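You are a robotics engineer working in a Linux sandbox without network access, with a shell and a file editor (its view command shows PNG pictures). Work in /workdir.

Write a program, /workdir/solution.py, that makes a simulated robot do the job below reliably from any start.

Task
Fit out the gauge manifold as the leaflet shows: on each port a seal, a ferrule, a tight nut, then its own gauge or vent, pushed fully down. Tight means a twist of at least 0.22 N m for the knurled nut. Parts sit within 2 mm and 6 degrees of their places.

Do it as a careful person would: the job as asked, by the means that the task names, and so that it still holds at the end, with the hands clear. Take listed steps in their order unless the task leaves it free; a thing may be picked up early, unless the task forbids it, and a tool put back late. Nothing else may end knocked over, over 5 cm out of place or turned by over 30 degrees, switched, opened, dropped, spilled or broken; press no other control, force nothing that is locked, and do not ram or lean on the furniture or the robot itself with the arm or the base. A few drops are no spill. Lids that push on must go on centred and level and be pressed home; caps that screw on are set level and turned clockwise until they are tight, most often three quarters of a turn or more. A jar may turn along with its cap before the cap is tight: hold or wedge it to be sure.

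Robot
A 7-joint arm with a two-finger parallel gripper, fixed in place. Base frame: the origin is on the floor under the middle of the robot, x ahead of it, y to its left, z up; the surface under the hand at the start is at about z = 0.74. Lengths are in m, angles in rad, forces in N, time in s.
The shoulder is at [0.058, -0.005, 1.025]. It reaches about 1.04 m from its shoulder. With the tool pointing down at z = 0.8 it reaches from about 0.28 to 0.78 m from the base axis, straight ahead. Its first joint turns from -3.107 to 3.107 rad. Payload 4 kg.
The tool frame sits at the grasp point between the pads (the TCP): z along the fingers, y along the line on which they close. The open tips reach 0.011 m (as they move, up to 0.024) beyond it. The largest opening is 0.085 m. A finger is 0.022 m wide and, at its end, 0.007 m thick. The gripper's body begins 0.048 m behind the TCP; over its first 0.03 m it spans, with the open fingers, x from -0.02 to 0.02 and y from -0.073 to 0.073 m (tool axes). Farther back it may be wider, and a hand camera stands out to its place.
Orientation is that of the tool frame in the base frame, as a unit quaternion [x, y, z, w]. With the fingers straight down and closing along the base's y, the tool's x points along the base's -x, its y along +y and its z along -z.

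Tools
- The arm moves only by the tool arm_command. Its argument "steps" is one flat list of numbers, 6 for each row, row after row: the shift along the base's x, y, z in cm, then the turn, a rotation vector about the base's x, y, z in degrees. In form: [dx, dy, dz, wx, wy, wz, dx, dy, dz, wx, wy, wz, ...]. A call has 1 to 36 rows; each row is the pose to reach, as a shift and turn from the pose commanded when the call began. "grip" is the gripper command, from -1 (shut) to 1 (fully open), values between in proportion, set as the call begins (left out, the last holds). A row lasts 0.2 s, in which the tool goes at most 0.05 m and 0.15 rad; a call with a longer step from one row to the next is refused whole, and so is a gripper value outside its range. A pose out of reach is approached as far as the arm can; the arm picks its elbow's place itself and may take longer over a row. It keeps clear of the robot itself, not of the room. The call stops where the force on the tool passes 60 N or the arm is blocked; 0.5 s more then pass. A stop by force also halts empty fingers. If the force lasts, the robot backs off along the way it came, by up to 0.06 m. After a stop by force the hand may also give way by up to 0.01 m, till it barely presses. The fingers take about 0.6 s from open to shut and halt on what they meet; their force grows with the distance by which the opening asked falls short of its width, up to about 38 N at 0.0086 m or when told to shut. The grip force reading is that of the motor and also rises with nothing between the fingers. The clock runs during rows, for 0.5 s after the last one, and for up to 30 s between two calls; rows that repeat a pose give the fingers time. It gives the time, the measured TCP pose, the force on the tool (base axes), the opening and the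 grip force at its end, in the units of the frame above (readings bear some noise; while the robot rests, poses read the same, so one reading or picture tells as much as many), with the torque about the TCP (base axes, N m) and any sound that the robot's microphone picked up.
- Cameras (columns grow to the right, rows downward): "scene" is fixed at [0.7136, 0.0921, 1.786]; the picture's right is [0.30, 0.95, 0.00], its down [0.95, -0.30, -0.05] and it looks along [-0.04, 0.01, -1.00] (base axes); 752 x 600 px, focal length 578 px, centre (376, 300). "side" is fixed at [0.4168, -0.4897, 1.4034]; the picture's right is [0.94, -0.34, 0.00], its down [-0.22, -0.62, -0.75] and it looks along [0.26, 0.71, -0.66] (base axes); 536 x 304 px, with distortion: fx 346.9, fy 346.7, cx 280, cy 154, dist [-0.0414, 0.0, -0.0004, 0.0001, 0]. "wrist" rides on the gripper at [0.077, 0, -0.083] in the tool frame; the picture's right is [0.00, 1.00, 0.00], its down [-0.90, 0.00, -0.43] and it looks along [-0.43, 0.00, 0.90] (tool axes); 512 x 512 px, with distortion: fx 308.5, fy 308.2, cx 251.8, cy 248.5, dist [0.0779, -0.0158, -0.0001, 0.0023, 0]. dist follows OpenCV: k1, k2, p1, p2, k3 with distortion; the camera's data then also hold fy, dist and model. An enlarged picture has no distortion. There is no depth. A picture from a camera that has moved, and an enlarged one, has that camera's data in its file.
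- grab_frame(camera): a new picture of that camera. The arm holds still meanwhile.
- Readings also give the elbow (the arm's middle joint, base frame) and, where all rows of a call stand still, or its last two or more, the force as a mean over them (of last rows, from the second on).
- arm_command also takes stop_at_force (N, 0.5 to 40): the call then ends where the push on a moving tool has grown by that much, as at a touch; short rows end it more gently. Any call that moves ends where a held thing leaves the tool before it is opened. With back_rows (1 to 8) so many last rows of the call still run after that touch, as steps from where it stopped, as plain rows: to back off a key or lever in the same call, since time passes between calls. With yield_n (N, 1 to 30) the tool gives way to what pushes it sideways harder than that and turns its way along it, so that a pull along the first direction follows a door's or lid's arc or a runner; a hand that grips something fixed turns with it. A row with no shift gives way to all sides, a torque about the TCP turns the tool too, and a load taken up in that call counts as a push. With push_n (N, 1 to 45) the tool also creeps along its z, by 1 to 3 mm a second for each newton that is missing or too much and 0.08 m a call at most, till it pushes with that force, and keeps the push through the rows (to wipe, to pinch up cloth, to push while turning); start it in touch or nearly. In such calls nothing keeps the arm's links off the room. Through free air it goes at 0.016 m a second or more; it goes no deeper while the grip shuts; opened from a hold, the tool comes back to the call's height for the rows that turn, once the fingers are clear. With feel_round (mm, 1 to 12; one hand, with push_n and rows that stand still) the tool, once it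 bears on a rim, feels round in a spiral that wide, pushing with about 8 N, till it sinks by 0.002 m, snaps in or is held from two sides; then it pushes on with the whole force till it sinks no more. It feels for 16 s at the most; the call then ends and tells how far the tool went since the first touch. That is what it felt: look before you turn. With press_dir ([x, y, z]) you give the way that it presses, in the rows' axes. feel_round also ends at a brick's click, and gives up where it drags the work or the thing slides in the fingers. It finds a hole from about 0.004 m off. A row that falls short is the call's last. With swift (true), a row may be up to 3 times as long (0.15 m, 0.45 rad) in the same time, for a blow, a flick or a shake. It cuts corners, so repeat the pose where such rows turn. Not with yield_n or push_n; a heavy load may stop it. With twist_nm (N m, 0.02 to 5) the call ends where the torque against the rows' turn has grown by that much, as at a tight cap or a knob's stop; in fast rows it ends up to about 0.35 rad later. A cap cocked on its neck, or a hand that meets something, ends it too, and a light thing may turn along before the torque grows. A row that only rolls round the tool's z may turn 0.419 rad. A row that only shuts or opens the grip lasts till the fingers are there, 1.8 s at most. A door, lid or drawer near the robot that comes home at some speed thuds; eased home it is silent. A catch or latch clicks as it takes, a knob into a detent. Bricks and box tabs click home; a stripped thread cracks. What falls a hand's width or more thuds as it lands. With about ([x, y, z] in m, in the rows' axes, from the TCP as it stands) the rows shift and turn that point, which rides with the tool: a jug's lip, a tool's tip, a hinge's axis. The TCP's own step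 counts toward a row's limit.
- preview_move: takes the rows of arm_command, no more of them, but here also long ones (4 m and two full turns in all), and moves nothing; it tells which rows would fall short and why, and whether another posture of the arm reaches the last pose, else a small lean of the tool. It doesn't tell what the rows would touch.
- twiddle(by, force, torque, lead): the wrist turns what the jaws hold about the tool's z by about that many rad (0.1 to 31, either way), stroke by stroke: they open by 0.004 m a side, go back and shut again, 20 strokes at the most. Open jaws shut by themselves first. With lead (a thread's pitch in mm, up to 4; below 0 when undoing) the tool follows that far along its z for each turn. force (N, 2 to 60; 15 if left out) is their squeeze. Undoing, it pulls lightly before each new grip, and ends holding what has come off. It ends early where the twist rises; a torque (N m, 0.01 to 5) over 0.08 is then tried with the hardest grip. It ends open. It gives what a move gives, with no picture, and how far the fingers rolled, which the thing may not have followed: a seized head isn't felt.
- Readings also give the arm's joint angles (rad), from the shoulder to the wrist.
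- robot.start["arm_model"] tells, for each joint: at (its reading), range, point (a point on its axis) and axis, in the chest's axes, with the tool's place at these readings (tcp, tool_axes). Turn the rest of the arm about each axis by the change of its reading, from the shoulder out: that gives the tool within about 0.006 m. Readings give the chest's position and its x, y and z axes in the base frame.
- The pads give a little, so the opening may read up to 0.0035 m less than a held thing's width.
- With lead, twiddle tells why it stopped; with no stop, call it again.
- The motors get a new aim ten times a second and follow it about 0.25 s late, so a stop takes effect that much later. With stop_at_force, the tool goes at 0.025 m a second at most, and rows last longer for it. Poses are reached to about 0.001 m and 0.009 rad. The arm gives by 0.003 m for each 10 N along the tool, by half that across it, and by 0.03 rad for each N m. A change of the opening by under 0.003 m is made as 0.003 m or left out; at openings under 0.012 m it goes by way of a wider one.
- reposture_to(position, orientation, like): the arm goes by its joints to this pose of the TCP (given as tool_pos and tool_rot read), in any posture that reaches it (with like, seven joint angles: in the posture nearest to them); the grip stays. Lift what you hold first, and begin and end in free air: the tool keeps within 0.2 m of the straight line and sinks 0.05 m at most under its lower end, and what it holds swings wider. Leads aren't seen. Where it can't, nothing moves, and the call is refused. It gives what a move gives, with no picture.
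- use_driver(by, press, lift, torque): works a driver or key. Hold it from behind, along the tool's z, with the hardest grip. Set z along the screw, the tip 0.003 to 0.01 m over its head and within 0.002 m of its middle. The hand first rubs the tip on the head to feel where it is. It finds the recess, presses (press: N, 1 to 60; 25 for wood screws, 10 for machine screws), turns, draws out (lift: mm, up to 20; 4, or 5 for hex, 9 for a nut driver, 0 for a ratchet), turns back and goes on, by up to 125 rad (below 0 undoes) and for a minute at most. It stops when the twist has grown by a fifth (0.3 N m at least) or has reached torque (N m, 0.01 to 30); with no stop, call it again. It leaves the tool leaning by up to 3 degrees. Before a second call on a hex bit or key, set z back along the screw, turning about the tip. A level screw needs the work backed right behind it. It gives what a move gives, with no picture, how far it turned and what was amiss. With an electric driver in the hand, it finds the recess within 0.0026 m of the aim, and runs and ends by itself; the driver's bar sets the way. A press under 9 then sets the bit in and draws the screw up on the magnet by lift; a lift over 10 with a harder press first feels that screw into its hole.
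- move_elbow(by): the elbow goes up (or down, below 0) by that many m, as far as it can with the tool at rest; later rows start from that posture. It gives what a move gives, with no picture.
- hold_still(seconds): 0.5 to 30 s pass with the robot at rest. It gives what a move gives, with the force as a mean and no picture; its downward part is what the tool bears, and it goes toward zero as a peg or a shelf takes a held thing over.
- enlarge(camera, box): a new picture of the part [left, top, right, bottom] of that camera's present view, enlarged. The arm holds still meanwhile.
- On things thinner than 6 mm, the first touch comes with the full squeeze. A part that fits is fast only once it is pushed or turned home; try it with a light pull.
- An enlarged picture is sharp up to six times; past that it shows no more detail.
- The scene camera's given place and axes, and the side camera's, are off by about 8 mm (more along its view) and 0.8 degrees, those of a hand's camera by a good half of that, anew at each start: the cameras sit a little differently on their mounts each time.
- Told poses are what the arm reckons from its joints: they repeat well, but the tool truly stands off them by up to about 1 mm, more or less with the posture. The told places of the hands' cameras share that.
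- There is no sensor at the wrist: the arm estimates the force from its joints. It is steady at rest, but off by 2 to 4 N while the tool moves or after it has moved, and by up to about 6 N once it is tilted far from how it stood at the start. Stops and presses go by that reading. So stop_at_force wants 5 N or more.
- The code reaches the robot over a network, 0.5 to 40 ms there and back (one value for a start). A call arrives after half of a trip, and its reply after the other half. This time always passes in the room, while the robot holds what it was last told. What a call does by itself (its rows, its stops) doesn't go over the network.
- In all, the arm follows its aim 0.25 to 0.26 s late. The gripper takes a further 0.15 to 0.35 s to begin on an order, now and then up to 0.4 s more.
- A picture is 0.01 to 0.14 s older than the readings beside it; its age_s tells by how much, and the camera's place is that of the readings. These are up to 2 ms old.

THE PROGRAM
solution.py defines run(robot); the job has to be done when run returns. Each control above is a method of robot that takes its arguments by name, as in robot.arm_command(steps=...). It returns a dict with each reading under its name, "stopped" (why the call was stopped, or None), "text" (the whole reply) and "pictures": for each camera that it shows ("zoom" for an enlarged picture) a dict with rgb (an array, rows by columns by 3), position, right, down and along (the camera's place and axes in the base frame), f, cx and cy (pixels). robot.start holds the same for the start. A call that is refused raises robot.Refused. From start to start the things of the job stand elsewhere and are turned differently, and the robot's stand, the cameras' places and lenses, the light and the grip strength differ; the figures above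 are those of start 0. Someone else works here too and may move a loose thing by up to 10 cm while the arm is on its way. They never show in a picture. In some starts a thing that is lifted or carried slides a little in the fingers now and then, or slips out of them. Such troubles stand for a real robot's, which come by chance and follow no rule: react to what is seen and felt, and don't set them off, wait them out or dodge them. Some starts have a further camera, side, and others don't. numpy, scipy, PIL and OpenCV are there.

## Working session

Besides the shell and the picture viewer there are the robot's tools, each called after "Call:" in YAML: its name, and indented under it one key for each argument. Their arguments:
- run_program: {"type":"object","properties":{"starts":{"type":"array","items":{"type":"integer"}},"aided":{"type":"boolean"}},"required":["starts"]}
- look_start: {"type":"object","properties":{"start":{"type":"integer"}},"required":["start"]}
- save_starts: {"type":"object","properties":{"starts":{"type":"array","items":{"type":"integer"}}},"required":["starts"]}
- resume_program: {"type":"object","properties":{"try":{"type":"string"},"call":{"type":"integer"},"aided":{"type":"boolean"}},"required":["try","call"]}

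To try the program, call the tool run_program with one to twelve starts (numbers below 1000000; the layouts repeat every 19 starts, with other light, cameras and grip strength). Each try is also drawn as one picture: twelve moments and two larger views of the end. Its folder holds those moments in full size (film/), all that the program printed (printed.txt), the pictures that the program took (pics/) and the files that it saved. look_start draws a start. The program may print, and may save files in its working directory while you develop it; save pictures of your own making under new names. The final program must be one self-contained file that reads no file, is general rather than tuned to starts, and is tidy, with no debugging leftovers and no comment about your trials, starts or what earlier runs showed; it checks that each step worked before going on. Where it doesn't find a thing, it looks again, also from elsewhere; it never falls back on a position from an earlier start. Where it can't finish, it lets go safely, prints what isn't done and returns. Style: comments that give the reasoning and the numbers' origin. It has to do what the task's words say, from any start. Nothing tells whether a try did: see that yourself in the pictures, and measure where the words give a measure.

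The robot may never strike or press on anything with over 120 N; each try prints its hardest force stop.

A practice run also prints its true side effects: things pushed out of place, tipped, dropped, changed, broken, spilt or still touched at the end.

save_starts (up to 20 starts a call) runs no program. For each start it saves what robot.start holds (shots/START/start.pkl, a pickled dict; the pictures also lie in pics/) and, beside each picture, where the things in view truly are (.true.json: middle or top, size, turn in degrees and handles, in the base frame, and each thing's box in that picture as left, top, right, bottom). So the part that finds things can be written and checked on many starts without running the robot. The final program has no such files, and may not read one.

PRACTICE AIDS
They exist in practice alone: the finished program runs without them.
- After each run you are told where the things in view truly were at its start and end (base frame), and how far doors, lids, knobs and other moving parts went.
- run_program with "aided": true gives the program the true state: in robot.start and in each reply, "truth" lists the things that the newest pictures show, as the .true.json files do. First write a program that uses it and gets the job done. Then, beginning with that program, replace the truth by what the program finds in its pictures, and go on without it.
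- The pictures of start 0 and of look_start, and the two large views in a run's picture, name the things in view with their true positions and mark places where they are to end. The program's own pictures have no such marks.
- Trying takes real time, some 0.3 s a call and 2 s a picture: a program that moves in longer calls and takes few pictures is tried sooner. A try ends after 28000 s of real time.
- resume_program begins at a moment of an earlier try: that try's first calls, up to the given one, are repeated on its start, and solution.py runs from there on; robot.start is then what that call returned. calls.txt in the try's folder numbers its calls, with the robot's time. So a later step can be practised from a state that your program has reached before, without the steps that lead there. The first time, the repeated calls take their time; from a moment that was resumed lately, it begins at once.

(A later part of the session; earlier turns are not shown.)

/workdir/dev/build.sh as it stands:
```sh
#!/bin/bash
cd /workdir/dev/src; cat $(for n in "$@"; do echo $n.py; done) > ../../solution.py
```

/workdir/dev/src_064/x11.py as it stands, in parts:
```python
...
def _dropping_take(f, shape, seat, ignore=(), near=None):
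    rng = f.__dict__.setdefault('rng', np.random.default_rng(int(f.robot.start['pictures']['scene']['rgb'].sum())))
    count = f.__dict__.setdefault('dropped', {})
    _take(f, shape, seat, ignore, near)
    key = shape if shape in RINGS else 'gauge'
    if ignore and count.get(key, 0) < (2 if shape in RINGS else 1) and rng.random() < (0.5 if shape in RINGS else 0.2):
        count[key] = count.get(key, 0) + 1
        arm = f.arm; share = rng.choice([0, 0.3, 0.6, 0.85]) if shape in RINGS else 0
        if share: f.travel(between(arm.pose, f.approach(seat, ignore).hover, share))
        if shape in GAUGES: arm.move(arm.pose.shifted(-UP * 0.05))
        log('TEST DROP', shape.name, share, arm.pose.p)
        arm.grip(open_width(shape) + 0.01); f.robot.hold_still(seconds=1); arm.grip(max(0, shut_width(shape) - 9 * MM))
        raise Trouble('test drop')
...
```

Call:
run_program:
  starts: [190,191,192,193,194,197,202,204]
  aided: true

```text
start 190: the program ran to its end; ended at 1246 s after 658 calls; force stops 0; side effects: none; picture: runs/068_start190/film.png
truly, at the start (base frame, m): rubber seal middle [0.741, -0.128, 0.757], turned -98.0 degrees; brass ferrule middle [0.728, 0.135, 0.745], turned 113.0 degrees; thermal gauge middle [0.585, 0.206, 0.794], turned 79.0 degrees; rubber seal middle [0.749, -0.069, 0.757], turned -98.0 degrees; brass ferrule middle [0.511, 0.061, 0.745], turned -15.0 degrees; thermocouple gauge middle [0.634, 0.291, 0.793], turned 178.0 degrees; rubber seal middle [0.682, -0.12, 0.757], turned -98.0 degrees; brass ferrule middle [0.571, 0.437, 0.745], turned 134.0 degrees; cold cathode gauge middle [0.795, 0.562, 0.795], turned -150.0 degrees; rubber seal middle [0.69, -0.061, 0.757], turned -98.0 degrees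; brass ferrule middle [0.554, 0.274, 0.745], turned 85.0 degrees; vent fitting middle [0.812, 0.394, 0.786], turned 4.0 degrees; knurled nut middle [0.581, 0.083, 0.749], turned 25.0 degrees; knurled nut middle [0.777, 0.028, 0.749], turned -146.0 degrees; knurled nut middle [0.786, 0.149, 0.749], turned -101.0 degrees; knurled nut middle [0.575, -0.137, 0.749], turned -13.0 degrees
truly, at the end (base frame, m): rubber seal middle [0.685, 0.119, 0.81], turned -88.0 degrees; brass ferrule middle [0.685, 0.28, 0.817], turned 15.0 degrees; thermal gauge middle [0.685, 0.28, 0.85], turned 79.0 degrees; rubber seal middle [0.685, 0.28, 0.81], turned 72.0 degrees; brass ferrule middle [0.685, 0.12, 0.817], turned -15.0 degrees; thermocouple gauge middle [0.685, 0.2, 0.849], turned 178.0 degrees; rubber seal middle [0.685, 0.04, 0.81], turned -105.0 degrees; brass ferrule middle [0.685, 0.04, 0.817], turned 125.0 degrees; cold cathode gauge middle [0.685, 0.12, 0.851], turned -120.0 degrees; rubber seal middle [0.685, 0.2, 0.81], turned -34.0 degrees; brass ferrule middle [0.685, 0.2, 0.817], turned 115.0 degrees; vent fitting middle [0.685, 0.04, 0.842], turned 14.0 degrees; knurled nut middle [0.685, 0.04, 0.817], turned -1.0 degrees; knurled nut middle [0.685, 0.12, 0.817], turned -169.0 degrees; knurled nut middle [0.685, 0.28, 0.817], turned -71.0 degrees; knurled nut middle [0.685, 0.2, 0.817], turned -39.0 degrees
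calls 658 wall 1746

start 191: the program ran to its end; ended at 1588 s after 1258 calls; force stops 0; side effects: vm nut2 on the floor; picture: runs/068_start191/film.png
truly, at the start (base frame, m): rubber seal middle [0.644, -0.123, 0.757], turned -124.0 degrees; brass ferrule middle [0.633, 0.076, 0.745], turned -145.0 degrees; thermal gauge middle [0.671, 0.284, 0.794], turned 43.0 degrees; rubber seal middle [0.678, -0.073, 0.757], turned -124.0 degrees; brass ferrule middle [0.687, 0.142, 0.745], turned -100.0 degrees; thermocouple gauge middle [0.766, 0.567, 0.793], turned 91.0 degrees; rubber seal middle [0.595, -0.089, 0.757], turned -124.0 degrees; brass ferrule middle [0.452, 0.607, 0.745], turned 88.0 degrees; cold cathode gauge middle [0.625, 0.462, 0.795], turned -105.0 degrees; rubber seal middle [0.629, -0.039, 0.757], turned -124.0 degrees; brass ferrule middle [0.418, 0.119, 0.745], turned -125.0 degrees; vent fitting middle [0.402, 0.415, 0.786], turned 146.0 degrees; knurled nut middle [0.474, 0.449, 0.749], turned -63.0 degrees; knurled nut middle [0.496, 0.269, 0.749], turned -69.0 degrees; knurled nut middle [0.459, -0.074, 0.749], turned -170.0 degrees; knurled nut middle [0.423, 0.013, 0.749], turned 77.0 degrees
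truly, at the end (base frame, m): brass ferrule middle [0.585, 0.38, 0.818], turned -112.0 degrees; thermal gauge middle [0.671, 0.284, 0.794], turned 43.0 degrees; brass ferrule middle [0.585, 0.3, 0.817], turned -53.0 degrees; thermocouple gauge middle [0.585, 0.3, 0.849], turned 14.0 degrees; brass ferrule middle [0.585, 0.22, 0.817], turned 77.0 degrees; cold cathode gauge middle [0.585, 0.22, 0.851], turned -116.0 degrees; brass ferrule middle [0.585, 0.14, 0.817], turned -125.0 degrees; vent fitting middle [0.585, 0.14, 0.842], turned 136.0 degrees; knurled nut middle [0.585, 0.22, 0.817], turned -123.0 degrees; knurled nut middle [0.585, 0.14, 0.817], turned -38.0 degrees; knurled nut middle [0.369, -1.084, 0.021], turned -59.0 degrees; knurled nut middle [0.585, 0.3, 0.817], turned 63.0 degrees; seal board middle [0.636, -0.081, 0.747], turned -124.0 degrees; leaflet middle [0.853, 0.21, 0.873], turned -98.0 degrees
Not done on port 4 from the end cap: nut, tightening, thermal gauge
calls 1258 wall 2357

start 192: the program ran to its end; ended at 1273 s after 559 calls; force stops 0; side effects: none; picture: runs/068_start192/film.png
truly, at the start (base frame, m): rubber seal middle [0.702, -0.128, 0.757], turned -98.0 degrees; brass ferrule middle [0.422, 0.264, 0.745], turned 147.0 degrees; thermal gauge middle [0.691, 0.646, 0.794], turned 3.0 degrees; rubber seal middle [0.711, -0.069, 0.757], turned -98.0 degrees; brass ferrule middle [0.572, -0.065, 0.745], turned 161.0 degrees; thermocouple gauge middle [0.518, 0.265, 0.793], turned 33.0 degrees; rubber seal middle [0.643, -0.12, 0.757], turned -98.0 degrees; brass ferrule middle [0.468, 0.203, 0.745], turned 25.0 degrees; cold cathode gauge middle [0.809, 0.632, 0.795], turned 105.0 degrees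; rubber seal middle [0.651, -0.06, 0.757], turned -98.0 degrees; brass ferrule middle [0.553, 0.412, 0.745], turned 172.0 degrees; vent fitting middle [0.542, 0.216, 0.754], turned 111.0 degrees; knurled nut middle [0.58, 0.026, 0.749], turned 101.0 degrees; knurled nut middle [0.726, 0.014, 0.749], turned 23.0 degrees; knurled nut middle [0.495, 0.12, 0.749], turned 173.0 degrees; knurled nut middle [0.542, -0.195, 0.749], turned 93.0 degrees
truly, at the end (base frame, m): 
Not done on port 4 from the end cap: seal, ferrule, nut, tightening, thermal gauge
calls 559 wall 1939

start 193: the program ran to its end; ended at 2019 s after 2059 calls; force stops 0; side effects: none; picture: runs/068_start193/film.png
truly, at the start (base frame, m): rubber seal middle [0.357, -0.568, 0.757], turned -114.0 degrees; brass ferrule middle [0.44, -0.596, 0.745], turned -49.0 degrees; thermal gauge middle [0.844, -0.1, 0.794], turned 40.0 degrees; rubber seal middle [0.381, -0.514, 0.757], turned -114.0 degrees; brass ferrule middle [0.663, -0.26, 0.745], turned -14.0 degrees; thermocouple gauge middle [0.506, -0.257, 0.793], turned -128.0 degrees; rubber seal middle [0.302, -0.544, 0.757], turned -114.0 degrees; brass ferrule middle [0.503, -0.17, 0.745], turned 84.0 degrees; cold cathode gauge middle [0.614, -0.118, 0.795], turned -138.0 degrees; rubber seal middle [0.326, -0.489, 0.757], turned -114.0 degrees; brass ferrule middle [0.677, 0.014, 0.745], turned 135.0 degrees; vent fitting middle [0.6, -0.395, 0.786], turned -26.0 degrees; knurled nut middle [0.475, -0.321, 0.749], turned 120.0 degrees; knurled nut middle [0.403, -0.253, 0.749], turned -31.0 degrees; knurled nut middle [0.344, -0.369, 0.749], turned 110.0 degrees; knurled nut middle [0.256, -0.398,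 0.749], turned -4.0 degrees
truly, at the end (base frame, m): rubber seal middle [0.498, -0.399, 0.81], turned -118.0 degrees; brass ferrule middle [0.44, -0.596, 0.745], turned -49.0 degrees; thermal gauge middle [0.844, -0.1, 0.794], turned 40.0 degrees; rubber seal middle [0.578, -0.395, 0.745], turned -91.0 degrees; brass ferrule middle [0.663, -0.26, 0.745], turned -14.0 degrees; thermocouple gauge middle [0.506, -0.257, 0.793], turned -128.0 degrees; rubber seal middle [0.575, -0.405, 0.742], turned -1.0 degrees; brass ferrule middle [0.442, -0.456, 0.817], turned 84.0 degrees; cold cathode gauge middle [0.498, -0.4, 0.851], turned -167.0 degrees; rubber seal middle [0.442, -0.456, 0.81], turned -130.0 degrees; brass ferrule middle [0.499, -0.4, 0.817], turned 136.0 degrees; vent fitting middle [0.442, -0.456, 0.842], turned -37.0 degrees; knurled nut middle [0.499, -0.399, 0.817], turned 97.0 degrees; knurled nut middle [0.403, -0.253, 0.749], turned -31.0 degrees; knurled nut middle [0.442, -0.456, 0.817], turned 84.0 degrees; knurled nut middle [0.256, -0.398, 0.749], turned -4.0 degrees
Not done on port 3 from the end cap: seal, ferrule, nut, tightening, thermocouple gauge
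Not done on port 4 from the end cap: seal, ferrule, nut, tightening, thermal gauge
calls 2059 wall 3018

start 194: the program ran to its end; ended at 11745 s after 8702 calls; force stops 1, the hardest at 60 N; side effects: none; picture: runs/068_start194/film.png
truly, at the start (base frame, m): rubber seal middle [0.579, -0.179, 0.757], turned -79.0 degrees; brass ferrule middle [0.411, 0.183, 0.745], turned 1.0 degrees; thermal gauge middle [0.39, 0.252, 0.794], turned -89.0 degrees; rubber seal middle [0.568, -0.12, 0.757], turned -79.0 degrees; brass ferrule middle [0.688, 0.05, 0.745], turned -10.0 degrees; thermocouple gauge middle [0.471, 0.528, 0.793], turned 74.0 degrees; rubber seal middle [0.52, -0.19, 0.757], turned -79.0 degrees; brass ferrule middle [0.354, 0.002, 0.745], turned -81.0 degrees; cold cathode gauge middle [0.56, 0.429, 0.795], turned 167.0 degrees; rubber seal middle [0.509, -0.131, 0.757], turned -79.0 degrees; brass ferrule middle [0.436, 0.056, 0.745], turned -11.0 degrees; vent fitting middle [0.491, 0.051, 0.786], turned -114.0 degrees; knurled nut middle [0.424, -0.111, 0.749], turned -78.0 degrees; knurled nut middle [0.682, -0.07, 0.749], turned -85.0 degrees; knurled nut middle [0.489, 0.174, 0.749], turned 139.0 degrees; knurled nut middle [0.479, -0.036, 0.749], turned -76.0 degrees
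truly, at the end (base frame, m): rubber seal middle [0.585, 0.15, 0.811], turned -161.0 degrees; brass ferrule middle [0.585, 0.23, 0.818], turned 98.0 degrees; thermal gauge middle [0.39, 0.252, 0.794], turned -89.0 degrees; rubber seal middle [0.585, 0.23, 0.811], turned 12.0 degrees; brass ferrule middle [0.585, -0.01, 0.818], turned -21.0 degrees; thermocouple gauge middle [0.471, 0.528, 0.793], turned 74.0 degrees; rubber seal middle [0.585, 0.069, 0.811], turned -83.0 degrees; brass ferrule middle [0.585, 0.15, 0.818], turned -75.0 degrees; cold cathode gauge middle [0.56, 0.429, 0.795], turned 167.0 degrees; rubber seal middle [0.585, -0.01, 0.811], turned -74.0 degrees; brass ferrule middle [0.585, 0.07, 0.818], turned -16.0 degrees; vent fitting middle [0.446, 0.008, 0.754], turned -55.0 degrees; knurled nut middle [0.426, -0.11, 0.749], turned -73.0 degrees; knurled nut middle [0.757, -0.033, 0.761], turned -92.0 degrees; knurled nut middle [0.413, 0.136, 0.749], turned 67.0 degrees; knurled nut middle [0.479, -0.036, 0.749], turned -76.0 degrees
Not done on port 1 from the end cap: nut, tightening, vent fitting
Not done on port 2 from the end cap: nut, tightening, cold cathode gauge
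Not done on port 3 from the end cap: nut, tightening, thermocouple gauge
Not done on port 4 from the end cap: nut, tightening, thermal gauge
calls 8702 wall 15641

start 197: the program ran to its end; ended at 3846 s after 2760 calls; force stops 0; side effects: vm ferrule1 on the floor; picture: runs/068_start197/film.png
truly, at the start (base frame, m): rubber seal middle [0.65, -0.107, 0.757], turned -114.0 degrees; brass ferrule middle [0.715, 0.207, 0.745], turned 180.0 degrees; thermal gauge middle [0.686, 0.384, 0.794], turned 75.0 degrees; rubber seal middle [0.675, -0.052, 0.757], turned -114.0 degrees; brass ferrule middle [0.518, 0.18, 0.745], turned 27.0 degrees; thermocouple gauge middle [0.787, 0.623, 0.793], turned -18.0 degrees; rubber seal middle [0.595, -0.082, 0.757], turned -114.0 degrees; brass ferrule middle [0.512, 0.375, 0.745], turned 62.0 degrees; cold cathode gauge middle [0.532, 0.541, 0.795], turned -112.0 degrees; rubber seal middle [0.62, -0.028, 0.757], turned -114.0 degrees; brass ferrule middle [0.449, 0.408, 0.745], turned 38.0 degrees; vent fitting middle [0.603, 0.693, 0.786], turned -112.0 degrees; knurled nut middle [0.463, 0.29, 0.749], turned 151.0 degrees; knurled nut middle [0.506, -0.116, 0.749], turned 151.0 degrees; knurled nut middle [0.56, 0.24, 0.749], turned 19.0 degrees; knurled nut middle [0.474, 0.094, 0.749], turned -164.0 degrees
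truly, at the end (base frame, m): 
Not done on port 3 from the end cap: ferrule, nut, tightening, thermocouple gauge
Not done on port 4 from the end cap: ferrule, nut, tightening, thermal gauge
calls 2760 wall 4968

start 202: the program ran to its end; ended at 1265 s after 421 calls; force stops 0; side effects: none; picture: runs/068_start202/film.png
truly, at the start (base frame, m): rubber seal middle [0.729, -0.082, 0.757], turned -74.0 degrees; brass ferrule middle [0.543, 0.226, 0.745], turned -26.0 degrees; thermal gauge middle [0.398, 0.524, 0.76], turned -121.0 degrees; rubber seal middle [0.712, -0.024, 0.757], turned -74.0 degrees; brass ferrule middle [0.695, 0.172, 0.745], turned 153.0 degrees; thermocouple gauge middle [0.373, 0.459, 0.793], turned -63.0 degrees; rubber seal middle [0.671, -0.098, 0.757], turned -74.0 degrees; brass ferrule middle [0.667, 0.41, 0.745], turned 112.0 degrees; cold cathode gauge middle [0.476, 0.417, 0.765], turned -116.0 degrees; rubber seal middle [0.655, -0.04, 0.757], turned -74.0 degrees; brass ferrule middle [0.455, 0.185, 0.745], turned 35.0 degrees; vent fitting middle [0.344, 0.621, 0.754], turned -162.0 degrees; knurled nut middle [0.517, 0.043, 0.749], turned -105.0 degrees; knurled nut middle [0.411, 0.349, 0.749], turned -148.0 degrees; knurled nut middle [0.651, 0.093, 0.749], turned -177.0 degrees; knurled nut middle [0.436, -0.048, 0.749], turned -61.0 degrees
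truly, at the end (base frame, m): rubber seal middle [0.585, 0.219, 0.811], turned -79.0 degrees; brass ferrule middle [0.543, 0.226, 0.745], turned -26.0 degrees; thermal gauge middle [0.398, 0.524, 0.76], turned -121.0 degrees; rubber seal middle [0.623, 0.189, 0.742], turned -135.0 degrees; brass ferrule middle [0.695, 0.172, 0.745], turned 153.0 degrees; thermocouple gauge middle [0.373, 0.459, 0.793], turned -63.0 degrees; rubber seal middle [0.39, 0.259, 0.76], turned -26.0 degrees; brass ferrule middle [0.667, 0.41, 0.745], turned 112.0 degrees; cold cathode gauge middle [0.476, 0.417, 0.765], turned -116.0 degrees; rubber seal middle [0.585, 0.14, 0.811], turned -75.0 degrees; brass ferrule middle [0.455, 0.185, 0.745], turned 35.0 degrees; vent fitting middle [0.344, 0.621, 0.754], turned -162.0 degrees; knurled nut middle [0.517, 0.043, 0.749], turned -105.0 degrees; knurled nut middle [0.411, 0.349, 0.749], turned -148.0 degrees; knurled nut middle [0.405, 0.261, 0.749], turned -127.0 degrees; knurled nut middle [0.436, -0.048, 0.749], turned -61.0 degrees
Not done on port 1 from the end cap: ferrule, nut, tightening, vent fitting
Not done on port 2 from the end cap: ferrule, nut, tightening, cold cathode gauge
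Not done on port 3 from the end cap: seal, ferrule, nut, tightening, thermocouple gauge
Not done on port 4 from the end cap: seal, ferrule, nut, tightening, thermal gauge
calls 421 wall 3689

start 204: the program ran to its end; ended at 1710 s after 1439 calls; force stops 1, the hardest at 60 N; side effects: vm ferrule0 on the floor; picture: runs/068_start204/film.png
truly, at the start (base frame, m): rubber seal middle [0.627, -0.187, 0.757], turned -93.0 degrees; brass ferrule middle [0.568, 0.089, 0.745], turned 124.0 degrees; thermal gauge middle [0.545, 0.254, 0.794], turned -43.0 degrees; rubber seal middle [0.63, -0.127, 0.757], turned -93.0 degrees; brass ferrule middle [0.519, 0.056, 0.745], turned 5.0 degrees; thermocouple gauge middle [0.558, 0.423, 0.793], turned -57.0 degrees; rubber seal middle [0.567, -0.184, 0.757], turned -93.0 degrees; brass ferrule middle [0.581, 0.349, 0.745], turned -104.0 degrees; cold cathode gauge middle [0.749, 0.149, 0.795], turned -83.0 degrees; rubber seal middle [0.57, -0.124, 0.757], turned -93.0 degrees; brass ferrule middle [0.854, 0.237, 0.745], turned -164.0 degrees; vent fitting middle [0.639, 0.261, 0.786], turned 131.0 degrees; knurled nut middle [0.493, -0.151, 0.749], turned 15.0 degrees; knurled nut middle [0.47, -0.275, 0.749], turned 122.0 degrees; knurled nut middle [0.75, -0.144, 0.749], turned 36.0 degrees; knurled nut middle [0.561, -0.261, 0.749], turned -123.0 degrees
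truly, at the end (base frame, m): brass ferrule middle [0.242, 0.044, 0.005], turned 42.0 degrees; thermal gauge middle [0.545, 0.254, 0.794], turned -43.0 degrees; brass ferrule middle [0.685, -0.06, 0.817], turned 36.0 degrees; thermocouple gauge middle [0.685, 0.1, 0.849], turned -71.0 degrees; rubber seal middle [0.685, 0.18, 0.811], turned 159.0 degrees; brass ferrule middle [0.686, 0.02, 0.817], turned -144.0 degrees; cold cathode gauge middle [0.685, 0.02, 0.851], turned -79.0 degrees; brass ferrule middle [0.685, 0.1, 0.817], turned -174.0 degrees; vent fitting middle [0.685, -0.06, 0.842], turned 101.0 degrees; knurled nut middle [0.485, -0.126, 0.749], turned -159.0 degrees; knurled nut middle [0.685, 0.1, 0.817], turned 80.0 degrees; knurled nut middle [0.685, -0.06, 0.817], turned 5.0 degrees; knurled nut middle [0.685, 0.02, 0.817], turned -151.0 degrees; seal board middle [0.6, -0.153, 0.747], turned -94.0 degrees; leaflet middle [0.928, -0.03, 0.873], turned -89.0 degrees
Not done on port 4 from the end cap: ferrule, nut, tightening, thermal gauge
calls 1439 wall 2541
```

```bash
cd /workdir; cp dev/solution_064.py solution.py; for d in runs/068_*; do echo "## $d"; grep -E "TEST DROP|TROUBLE|unwind|pinch|tight False" $d/log.txt | grep -v "TROUBLE test drop" | cut -c1-90 | sed 's/TEST DROP/DROP/; s/TROUBLE/T/' | tr '\n' ';' | sed 's/\[ *-\?[0-9]*\.[^]]*\]//g'; echo; done
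```

```text
## runs/068_start190
[42] DROP seal 0.85 ;[72] DROP seal 0 ;[190] DROP ferrule 0.85 ;[208] DROP ferrule 0.85 ;[242] DROP nut 0 ;[436] DROP nut 0.3 ;[566] DROP thermocouple gauge 0 ;
## runs/068_start191
[53] DROP seal 0.3 ;[67] DROP seal 0.85 ;[149] DROP ferrule 0.6 ;[163] DROP ferrule 0.6 ;[424] DROP nut 0 ;[437] DROP nut 0 ;[562] T no loose nut is to be seen;[592] unwind   T no loose nut is to be seen;[703] unwind   T no loose nut is to be seen;[808] unwind   DROP cold cathode gauge 0 ;[914] unwind   T no loose nut is to be seen;[1025] unwind   T no loose nut is to be seen;[1130] unwind   unwind   T no loose nut is to be seen;
## runs/068_start192
[60] DROP seal 0.6 ;[74] DROP seal 0.6 ;[122] pinch 0 19.4 ;[123] T the fingers have no proper hold of the fallen seal;[134] pinch 0 18.7 ;[135] T the fingers have no proper hold of the fallen seal;[146] pinch 0 20.8 ;[147] T the fingers have no proper hold of the fallen seal;[158] pinch 0 20.4 ;[159] T the fingers have no proper hold of the fallen seal;[170] pinch 0 21 ;[171] T the fingers have no proper hold of the fallen seal;[182] pinch 0 21.1 ;[183] T the fingers have no proper hold of the fallen seal;[193] T stopped in row 6: the held thing left the tool; the commanded pose is now th;[234] T the ferrule does not lie as it seemed to;[261] DROP nut 0 ;[275] DROP nut 0.85 ;[518] DROP vent fitting 0 ;[548] T there is no room to take the fallen seal;[552] T there is no room to take the fallen seal;[556] T there is no room to take the fallen seal;
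## runs/068_start193
[77] DROP seal 0.85 ;[91] DROP seal 0.85 ;[155] T there is no seal where one seemed to be;[183] unwind   T there is no seal where one seemed to be;[296] unwind   T the fingers missed the seal;[372] T there is no seal where one seemed to be;[453] unwind   T no loose seal is to be seen;[576] unwind   T no loose seal is to be seen;[699] unwind   T no loose seal is to be seen;[822] unwind   T no loose seal is to be seen;[945] unwind   T no loose seal is to be seen;[1068] unwind   T no loose seal is to be seen;[1156] DROP nut 0.3 ;[1441] T no loose seal is to be seen;[1520] unwind   T no loose seal is to be seen;[1643] unwind   T no loose seal is to be seen;[1766] unwind   T no loose seal is to be seen;[1889] unwind   T no loose seal is to be seen;[2012] unwind   T no loose seal is to be seen;
## runs/068_start194
[40] T stopped in row 7: the held thing left the tool; the commanded pose is now the;[67] DROP seal 0 ;[97] T stopped in row 4: the held thing left the tool; the commanded pose is now the;[132] pinch 0.0127 37.5 ;[148] pinch 0 27.8 ;[149] T the fingers have no proper hold of the fallen seal;[158] pinch 0.0041 33.8 ;[231] DROP ferrule 0.3 ;[268] DROP ferrule 0.3 ;[318] DROP nut 0.6 ;[336] DROP nut 0.6 ;[368] unwind   pinch 0 30.4 ;[428] T the fingers have no proper hold of the fallen nut;[457] unwind   pinch 0 29.5 ;[517] T the fingers have no proper hold of the fallen nut;[546] unwind   pinch 0 27.9 ;[606] T the fingers have no proper hold of the fallen nut;[635] unwind   pinch 0 30.2 ;[695] T the fingers have no proper hold of the fallen nut;[724] unwind   pinch 0 30.6 ;[784] T the fingers have no proper hold of the fallen nut;[813] unwind   pinch 0 28.4 ;[873] T the fingers have no proper hold of the fallen nut;[902] unwind   pinch 0 28.6 ;[962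] T the fingers have no proper hold of the fallen nut;[991] unwind   pinch 0 30.8 ;[1051] T the fingers have no proper hold of the fallen nut;[1080] unwind   pinch 0 29.3 ;[1140] T the fingers have no proper hold of the fallen nut;[1169] unwind   pinch 0 30.7 ;[1229] T the fingers have no proper hold of the fallen nut;[1258] unwind   pinch 0 28.7 ;[1318] T the fingers have no proper hold of the fallen nut;[1347] unwind   pinch 0 26.5 ;[1407] T the fingers have no proper hold of the fallen nut;[1436] unwind   pinch 0 28.1 ;[1496] T the fingers have no proper hold of the fallen nut;[1525] unwind   pinch 0 30.1 ;[1585] T the fingers have no proper hold of the fallen nut;[1604] unwind   pinch 0 30.6 ;[1674] T the fingers have no proper hold of the fallen nut;[1693] unwind   pinch 0 28.5 ;[1763] T the fingers have no proper hold of the fallen nut;[1782] unwind   pinch 0 29.7 ;[1852] T the fingers have no proper hold of the fallen nut;[1871] unwind   pinch 0 29.2 ;[1941] T the fingers have no proper hold of the fallen nut;[1960] unwind   pinch 0 29.8 ;[2030] T the fingers have no proper hold of the fallen nut;[2049] unwind   pinch 0 27.4 ;[2119] T the fingers have no proper hold of the fallen nut;[2138] unwind   pinch 0 24 ;[2208] T the fingers have no proper hold of the fallen nut;[2227] unwind   pinch 0 29.2 ;[2297] T the fingers have no proper hold of the fallen nut;[2316] unwind   pinch 0 27.4 ;[2386] T the fingers have no proper hold of the fallen nut;[2415] unwind   pinch 0 29.8 ;[2475] T the fingers have no proper hold of the fallen nut;[2504] unwind   pinch 0 28.2 ;[2564] T the fingers have no proper hold of the fallen nut;[2593] unwind   pinch 0 29.1 ;[2653] T the fingers have no proper hold of the fallen nut;[2682] unwind   pinch 0 27.8 ;[2742] T the fingers have no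 proper hold of the fallen nut;[2771] unwind   pinch 0 28.9 ;[2831] T the fingers have no proper hold of the fallen nut;[2860] unwind   pinch 0 28.1 ;[2920] T the fingers have no proper hold of the fallen nut;[2949] unwind   pinch 0 29.5 ;[3009] T the fingers have no proper hold of the fallen nut;[3028] unwind   pinch 0 30.1 ;[3098] T the fingers have no proper hold of the fallen nut;[3117] unwind   pinch 0 28.2 ;[3187] T the fingers have no proper hold of the fallen nut;[3206] unwind   pinch 0 28.2 ;[3276] T the fingers have no proper hold of the fallen nut;[3295] unwind   pinch 0 28.5 ;[3365] T the fingers have no proper hold of the fallen nut;[3384] unwind   pinch 0 27.7 ;[3454] T the fingers have no proper hold of the fallen nut;[3473] unwind   pinch 0 28.2 ;[3543] T the fingers have no proper hold of the fallen nut;[3562] unwind   pinch 0 28.6 ;[3632] T the fingers have no proper hold of the fallen nut;[3651] unwind   pinch 0 30.5 ;[3721] T the fingers have no proper hold of the fallen nut;[3740] unwind   pinch 0 30.7 ;[3810] T the fingers have no proper hold of the fallen nut;[3839] unwind   pinch 0 30.3 ;[3899] T the fingers have no proper hold of the fallen nut;[3928] unwind   pinch 0 27.6 ;[3988] T the fingers have no proper hold of the fallen nut;[4017] unwind   pinch 0 28.1 ;[4077] T the fingers have no proper hold of the fallen nut;[4096] unwind   pinch 0 30.7 ;[4166] T the fingers have no proper hold of the fallen nut;[4185] unwind   pinch 0 29.4 ;[4255] T the fingers have no proper hold of the fallen nut;[4274] unwind   pinch 0 29.4 ;[4344] T the fingers have no proper hold of the fallen nut;[4363] unwind   pinch 0 29.3 ;[4433] T the fingers have no proper hold of the fallen nut;[4452] unwind   pinch 0 29.5 ;[4522] T the fingers have no proper hold of the fallen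 nut;[4541] unwind   pinch 0 30.3 ;[4611] T the fingers have no proper hold of the fallen nut;[4630] unwind   pinch 0 27.5 ;[4700] T the fingers have no proper hold of the fallen nut;[4729] unwind   pinch 0 29.3 ;[4789] T the fingers have no proper hold of the fallen nut;[4818] unwind   pinch 0 27.2 ;[4878] T the fingers have no proper hold of the fallen nut;[4907] unwind   pinch 0 30.5 ;[4967] T the fingers have no proper hold of the fallen nut;[4996] unwind   pinch 0 28.3 ;[5056] T the fingers have no proper hold of the fallen nut;[5085] unwind   pinch 0 30.6 ;[5145] T the fingers have no proper hold of the fallen nut;[5174] unwind   pinch 0 27.4 ;[5234] T the fingers have no proper hold of the fallen nut;[5253] unwind   pinch 0 30.4 ;[5323] T the fingers have no proper hold of the fallen nut;[5342] unwind   pinch 0 29.3 ;[5412] T the fingers have no proper hold of the fallen nut;[5431] unwind   pinch 0 30.9 ;[5501] T the fingers have no proper hold of the fallen nut;[5530] unwind   pinch 0 30.3 ;[5590] T the fingers have no proper hold of the fallen nut;[5619] unwind   pinch 0 28.4 ;[5679] T the fingers have no proper hold of the fallen nut;[5708] unwind   pinch 0 30.4 ;[5768] T the fingers have no proper hold of the fallen nut;[5797] unwind   pinch 0 29.6 ;[5857] T the fingers have no proper hold of the fallen nut;[5886] unwind   pinch 0 27.7 ;[5946] T the fingers have no proper hold of the fallen nut;[5965] unwind   pinch 0 27.1 ;[6035] T the fingers have no proper hold of the fallen nut;[6054] unwind   pinch 0 29.3 ;[6124] T the fingers have no proper hold of the fallen nut;[6153] unwind   pinch 0 31 ;[6213] T the fingers have no proper hold of the fallen nut;[6242] unwind   pinch 0 29.5 ;[6302] T the fingers have no proper hold of the fallen nut;[6321] unwind   pinch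 0 28.9 ;[6391] T the fingers have no proper hold of the fallen nut;[6410] unwind   pinch 0 29.5 ;[6480] T the fingers have no proper hold of the fallen nut;[6499] unwind   pinch 0 29.9 ;[6569] T the fingers have no proper hold of the fallen nut;[6588] unwind   pinch 0 30.2 ;[6658] T the fingers have no proper hold of the fallen nut;[6677] unwind   pinch 0.0377 37.7 ;[6740] T the fingers have no proper hold of the fallen nut;[6769] unwind   pinch 0 27.8 ;[6829] T the fingers have no proper hold of the fallen nut;[6848] unwind   pinch 0 29.3 ;[6918] T the fingers have no proper hold of the fallen nut;[6947] unwind   pinch 0 27.7 ;[7007] T the fingers have no proper hold of the fallen nut;[7036] unwind   pinch 0 29.5 ;[7096] T the fingers have no proper hold of the fallen nut;[7125] unwind   pinch 0 30.6 ;[7185] T the fingers have no proper hold of the fallen nut;[7214] unwind   pinch 0 29.6 ;[7274] T the fingers have no proper hold of the fallen nut;[7303] unwind   pinch 0 29 ;[7363] T the fingers have no proper hold of the fallen nut;[7392] unwind   pinch 0 28.7 ;[7452] T the fingers have no proper hold of the fallen nut;[7481] unwind   pinch 0 29.2 ;[7541] T the fingers have no proper hold of the fallen nut;[7570] unwind   pinch 0 29.7 ;[7630] T the fingers have no proper hold of the fallen nut;[7659] unwind   pinch 0 28.3 ;[7719] T the fingers have no proper hold of the fallen nut;[7748] unwind   pinch 0 29.1 ;[7808] T the fingers have no proper hold of the fallen nut;[7827] unwind   pinch 0 28.9 ;[7897] T the fingers have no proper hold of the fallen nut;[7926] unwind   pinch 0 28.8 ;[7986] T the fingers have no proper hold of the fallen nut;[8015] unwind   pinch 0 28.8 ;[8075] T the fingers have no proper hold of the fallen nut;[8094] unwind   pinch 0 29.5 ;[8164] T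 the fingers have no proper hold of the fallen nut;[8183] unwind   pinch 0 26.7 ;[8253] T the fingers have no proper hold of the fallen nut;[8272] unwind   pinch 0 29.1 ;[8342] T the fingers have no proper hold of the fallen nut;[8361] unwind   pinch 0 29.4 ;[8431] T the fingers have no proper hold of the fallen nut;[8450] unwind   pinch 0 30.7 ;[8520] T the fingers have no proper hold of the fallen nut;[8539] unwind   pinch 0 30.6 ;[8609] T the fingers have no proper hold of the fallen nut;[8628] unwind   pinch 0 29.5 ;[8698] T the fingers have no proper hold of the fallen nut;
## runs/068_start197
[73] pinch 0.002 25.5 ;[94] DROP seal 0.85 ;[148] pinch 0.0268 31.1 ;[149] T the fingers have no proper hold of the fallen seal;[200] pinch 0.0044 27.3 ;[271] T stopped in row 8: the held thing left the tool; the commanded pose is now th;[276] T there is no ferrule where one seemed to be;[286] DROP ferrule 0.85 ;[308] unwind   DROP ferrule 0.6 ;[485] pinch 0.0244 30.5 ;[486] T the fingers have no proper hold of the fallen ferrule;[487] unwind   unwind   pinch 0.0244 30.7 ;[623] T the fingers have no proper hold of the fallen ferrule;[624] unwind   unwind   pinch 0.0244 31.3 ;[760] T the fingers have no proper hold of the fallen ferrule;[761] unwind   unwind   pinch 0.0244 30.5 ;[897] T the fingers have no proper hold of the fallen ferrule;[898] unwind   unwind   pinch 0 21.1 ;[1034] T the fingers have no proper hold of the fallen ferrule;[1035] unwind   unwind   pinch 0 21.5 ;[1171] T the fingers have no proper hold of the fallen ferrule;[1172] unwind   unwind   pinch 0 25.4 ;[1308] T the fingers have no proper hold of the fallen ferrule;[1423] unwind   pinch 0 25.1 ;[1443] T the fingers have no proper hold of the fallen ferrule;[1458] pinch 0 24.9 ;[1459] T the fingers have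 no proper hold of the fallen ferrule;[1474] pinch 0 25.1 ;[1475] T the fingers have no proper hold of the fallen ferrule;[1490] pinch 0 25.6 ;[1491] T the fingers have no proper hold of the fallen ferrule;[1506] pinch 0 25.3 ;[1507] T the fingers have no proper hold of the fallen ferrule;[1531] T stopped in row 8: the held thing left the tool; the commanded pose is now t;[1541] DROP nut 0 ;[1659] unwind   pinch 0.0179 31 ;[1726] T the nut does not lie as it seemed to;[1736] pinch 0.0408 30.5 ;[1756] T stopped in row 9: the held thing left the tool; the commanded pose is now t;[1767] DROP nut 0.6 ;[1777] T the nut does not lie as it seemed to;[1787] pinch 0.0404 30.6 ;[1948] DROP vent fitting 0 ;[1986] pinch 0 25.3 ;[1987] T the fingers have no proper hold of the fallen ferrule;[2002] pinch 0 24.8 ;[2003] T the fingers have no proper hold of the fallen ferrule;[2018] pinch 0 25.6 ;[2019] T the fingers have no proper hold of the fallen ferrule;[2151] pinch 0 25.3 ;[2152] T the fingers have no proper hold of the fallen ferrule;[2181] unwind   pinch 0 25.1 ;[2287] T the fingers have no proper hold of the fallen ferrule;[2316] unwind   pinch 0 25.2 ;[2422] T the fingers have no proper hold of the fallen ferrule;[2437] pinch 0 24.8 ;[2438] T the fingers have no proper hold of the fallen ferrule;[2453] pinch 0 25.1 ;[2454] T the fingers have no proper hold of the fallen ferrule;[2469] pinch 0 24.9 ;[2470] T the fingers have no proper hold of the fallen ferrule;[2499] unwind   pinch 0 25.3 ;[2605] T the fingers have no proper hold of the fallen ferrule;[2620] pinch 0 24.5 ;[2621] T the fingers have no proper hold of the fallen ferrule;[2650] unwind   pinch 0 25.1 ;[2756] T the fingers have no proper hold of the fallen ferrule;
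## runs/068_start202
[45] DROP seal 0.85 ;[134] pinch 0 18.9 ;[135] T the fingers have no proper hold of the fallen seal;[163] DROP seal 0.6 ;[204] T stopped in row 8: the held thing left the tool; the commanded pose is now th;[250] T there is no seal where one seemed to be;[268] unwind   T there is no room to take the fallen seal;[330] T there is no room to take the fallen seal;[334] T there is no room to take the fallen seal;[338] T there is no room to take the fallen seal;[342] T there is no room to take the fallen seal;[346] T there is no room to take the fallen seal;[350] T there is no room to take the fallen seal;[354] T there is no room to take the fallen seal;[358] T there is no room to take the fallen seal;[362] T there is no room to take the fallen seal;[366] T there is no room to take the fallen seal;[370] T there is no room to take the fallen seal;[374] T there is no room to take the fallen seal;[378] T there is no room to take the fallen seal;[382] T there is no room to take the fallen seal;[386] T there is no room to take the fallen seal;[390] T there is no room to take the fallen seal;[394] T there is no room to take the fallen seal;[398] T there is no room to take the fallen seal;[402] T there is no room to take the fallen seal;[406] T there is no room to take the fallen seal;[410] T there is no room to take the fallen seal;[414] T there is no room to take the fallen seal;[418] T there is no room to take the fallen seal;
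## runs/068_start204
[75] DROP seal 0.85 ;[143] pinch 0.0127 28.6 ;[160] DROP seal 0 ;[194] T stopped in row 7: the held thing left the tool; the commanded pose is now th;[205] pinch 0.0143 0.2 ;[217] T there is no seal where one seemed to be;[229] DROP ferrule 0.85 ;[362] DROP ferrule 0.3 ;[441] unwind   T no loose ferrule is to be seen;[625] unwind   T no loose ferrule is to be seen;[790] T no loose ferrule is to be seen;[799] DROP nut 0 ;[873] DROP nut 0.3 ;[1027] DROP thermocouple gauge 0 ;[1192] T no loose ferrule is to be seen;[1271] unwind   T no loose ferrule is to be seen;[1436] T no loose ferrule is to be seen;
```

```bash
cd /workdir; cmp solution.py dev/solution_064.py && echo "solution.py = 064 final"; diff dev/src/f_job.py dev/src_064/f_job.py | grep -c '^[<>]'; df -h . | tail -1; cat dev/drops.py; python3 dev/drops.py 068 2>&1 | grep -v "^  " | head -20
```

```text
solution.py = 064 final
23
/dev/vda        252G   19G   63G  24% /
import sys; sys.path.insert(0,'dev')
import pickle,glob,os,numpy as np,re
np.set_printoptions(precision=3,suppress=True,linewidth=200)
def light(d):
    out=[]; f=open(f'/workdir/runs/{d}/rec.pkl','rb')
    while True:
        try: out.append(pickle.load(f))
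        except EOFError: return out
if __name__=='__main__':
  for run in [r[5:] for a in sys.argv[1:] for r in sorted(glob.glob(f'runs/{a}*')) if os.path.exists(r+'/rec.pkl')]:
    R=light(run)
    for i,(n,kw,o) in enumerate(R):
        if o.get('stopped') and 'left the tool' in o['stopped']:
            g=max(j for j in range(i) if R[j][0]=='arm_command' and 'grip' in R[j][1] and len(R[j][1]['steps'])==6)
            p0=np.array(R[g][2]['tool_pos'])
            name=[m for m in re.findall(r'\[(\d+)\] measure (\w+)',open(f'runs/{run}/log.txt').read()) if int(m[0])<=i][-1][1]
            def T(j): return [t for t in R[j][2].get('truth') or [] if name in t['name'] and 'board' not in t['name'] and not (name=='thermal' and 'couple' in t['name'])]
            before=[np.array(t['centre']) for j in range(max(0,g-40),g) for t in T(j) if np.linalg.norm(np.array(t['centre'])-p0)>0.06]
            print(run,i,name,'t %.1f'%(o['time_s']-R[g][2]['time_s']),'calls',i-g,'from',p0,'to',np.array(o['tool_pos']),'w',R[g][2]['width'],R[g][2]['gripper_force'],'->',o['width'],o['stopped'][:17])
            seen=None
            for j in range(i,min(i+9,len(R))):
                now=[(t['centre'],t.get('tilt')) for t in T(j) if all(np.linalg.norm(b-t['centre'])>0.003 for b in before)]
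                if now and now!=seen: print('      ',j,now); seen=now
068_start192 193 ferrule t 1.5 calls 1 from [ 0.571 -0.066  0.768] to [ 0.571 -0.066  0.832] w 0.027 24.9 -> 0.0163 stopped in row 6:
068_start194 40 seal t 1.7 calls 1 from [ 0.51  -0.131  0.779] to [ 0.511 -0.131  0.881] w 0.0127 26.9 -> 0.0048 stopped in row 7:
068_start194 97 seal t 1.1 calls 1 from [ 0.568 -0.119  0.78 ] to [ 0.569 -0.119  0.807] w 0.0127 30.6 -> 0.0013 stopped in row 4:
068_start197 271 ferrule t 1.9 calls 1 from [0.511 0.376 0.767] to [0.512 0.376 0.879] w 0.0272 23.8 -> 0.0185 stopped in row 8:
068_start197 1531 nut t 2.0 calls 1 from [0.463 0.291 0.766] to [0.464 0.291 0.881] w 0.0408 26.3 -> 0.0316 stopped in row 8:
068_start197 1756 nut t 2.4 calls 1 from [0.449 0.266 0.765] to [0.45  0.266 0.888] w 0.0404 24.7 -> 0.032 stopped in row 9:
068_start202 204 seal t 1.7 calls 1 from [ 0.728 -0.082  0.779] to [ 0.729 -0.082  0.888] w 0.0133 21.8 -> 0.0031 stopped in row 8:
068_start204 194 seal t 7.0 calls 5 from [ 0.569 -0.184  0.779] to [0.688 0.18  0.862] w 0.0132 22.9 -> 0.0041 stopped in row 7:
```

```bash
cd /workdir && ls dev dev/src && wc -l dev/src/* solution.py dev/solution_064.py && diff -r dev/src dev/src_064 | head -150; cat dev/b.sh; cat dev/final.py
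```

```text
dev:
b.sh
ba0.py
base0.py
base1.py
build.sh
cal.pkl
calls.py
cat.py
drops.py
ds.py
e1.py
e10.py
e2.py
e3.py
e4.py
e5.py
e6.py
e7.py
e8.py
e9.py
ed.py
final.py
fixed.pkl
hand.py
holds.py
lg.sh
lib.py
mont.py
pm.py
prof.py
q.py
r.sh
sim.py
sim2.py
sim3.py
solution_064.py
src
src_026
src_029
src_034
src_035
src_036
src_038
src_039
src_051
src_053
src_055
src_058
src_062
src_064
strays.pkl
sum.py
t1.py
t10.py
t11.py
t12.py
t13.py
t14.py
t15.py
t16.py
t17.py
t18.py
t19.py
t2.py
t20.py
t21.py
t22.py
t23.py
t24.py
t25.py
t26.py
t27.py
t28.py
t29.py
t3.py
t30.py
t31.py
t32.py
t33.py
t34.py
t35.py
t36.py
t37.py
t38.py
t39.py
t4.py
t5.py
t6.py
t7.py
t8.py
t9.py
unused.py
vis0.py

dev/src:
a_head.py
b_vision.py
c_world.py
d_arm.py
e_plan.py
f_job.py
rec.py
x1.py
x10.py
x11.py
x12.py
x13.py
x14.py
x15.py
x16.py
x17.py
x18.py
x19.py
x2.py
x20.py
x3.py
x4.py
x5.py
x6.py
x7.py
x8.py
x9.py
   227 dev/src/a_head.py
   402 dev/src/b_vision.py
   243 dev/src/c_world.py
   210 dev/src/d_arm.py
   159 dev/src/e_plan.py
   791 dev/src/f_job.py
    64 dev/src/rec.py
    16 dev/src/x1.py
    35 dev/src/x10.py
    15 dev/src/x11.py
    10 dev/src/x12.py
     6 dev/src/x13.py
     8 dev/src/x14.py
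    11 dev/src/x15.py
     7 dev/src/x16.py
    35 dev/src/x17.py
    21 dev/src/x18.py
    32 dev/src/x19.py
     2 dev/src/x2.py
    33 dev/src/x20.py
    26 dev/src/x3.py
    10 dev/src/x4.py
    31 dev/src/x5.py
    12 dev/src/x6.py
    16 dev/src/x7.py
    17 dev/src/x8.py
     8 dev/src/x9.py
  1972 solution.py
  1972 dev/solution_064.py
  6391 total
diff -r dev/src/f_job.py dev/src_064/f_job.py
46,53d45
<     def unwind(self, joints):
<         """Goes home if the arm has wound up one of these joints; the elbow's usual swing is 1.1 rad."""
<         arm = self.arm
<         if np.abs(arm.joints - posture(arm.pose))[joints].max() > 1.3:
<             log('unwind', arm.joints.round(2), posture(arm.pose).round(2)) #DEV
<             arm.move(raised(arm.pose, self.spheres(), self.bench.table + 0.25))
<             self.go_home(bearing(self.bench.manifold.p))
< 
100d91
<         self.unwind(joints=[0])   # a view close to the base can swing the first joint half a turn round
448,450c439,441
<         """Sets down what the hand holds, wherever there is room; a little high if the tips stand out."""
<         for high, lying in itertools.product((0, 4 * MM), (False, True)[:1 + (self.held in GAUGES)]):
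<             for seat in (seat.shifted(UP * high) for seat in self.bench.free_seats(self.held, lying)):
---
>         """Sets down what the hand holds, wherever there is room."""
>         for lying in (False, True)[:1 + (self.held in GAUGES)]:
>             for seat in self.bench.free_seats(self.held, lying):
538d528
<         arm.move(arm.pose.shifted(UP * MM))   # pressed on the table, a ring on its side shoots off when let go
544,545d533
<         if all(gap(other.middle, middle) > 0.06 for other in self.bench.loose(shape)):
<             self.bench.things.append(Thing(shape, Pose.level([*middle[:2], self.bench.table]), askew=True))
651c639,642
<         self.unwind(joints=range(7))
---
>         if np.abs(arm.joints - posture(arm.pose)).max() > 1.3:   # the arm has wound itself up
>             log('unwind', arm.joints.round(2), posture(arm.pose).round(2)) #DEV
>             arm.move(raised(arm.pose, self.spheres(), self.bench.table + 0.25))
>             self.go_home(bearing(self.bench.manifold.p))
Only in dev/src: x20.py
#!/bin/bash
/workdir/dev/build.sh a_head b_vision c_world d_arm e_plan f_job "$@" rec; python3 -m pyflakes /workdir/solution.py 2>/dev/null; python3 -c "exec(open('/workdir/solution.py').read())"
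"""Builds the final solution.py: no recorder, no #DEV lines."""
import re,sys
text=''.join(open(f'/workdir/dev/src/{n}.py').read() for n in 'a_head b_vision c_world d_arm e_plan f_job'.split())
out=[]; depth=None
for line in text.split('\n'):
    if line.endswith('#DEV1'): depth=len(line)-len(line.lstrip()); continue
    if line.endswith('#DEV'): continue
    if depth is not None:
        if len(line)-len(line.lstrip())>depth: line=line[4:]
        else: depth=None
    out.append(line)
text='\n'.join(out).rstrip()+'\n'
text=re.sub(r'\n{2,}(# -{20,})',r'\n\n\n\1',text)
assert 'DEV' not in text and 'log(' not in text and 'dbg(' not in text
dest=sys.argv[1] if len(sys.argv)>1 else '/workdir/solution.py'
open(dest,'w').write(text); exec(text,{}); print(dest,text.count('\n'),'lines; longest',max(map(len,text.split('\n'))))
```

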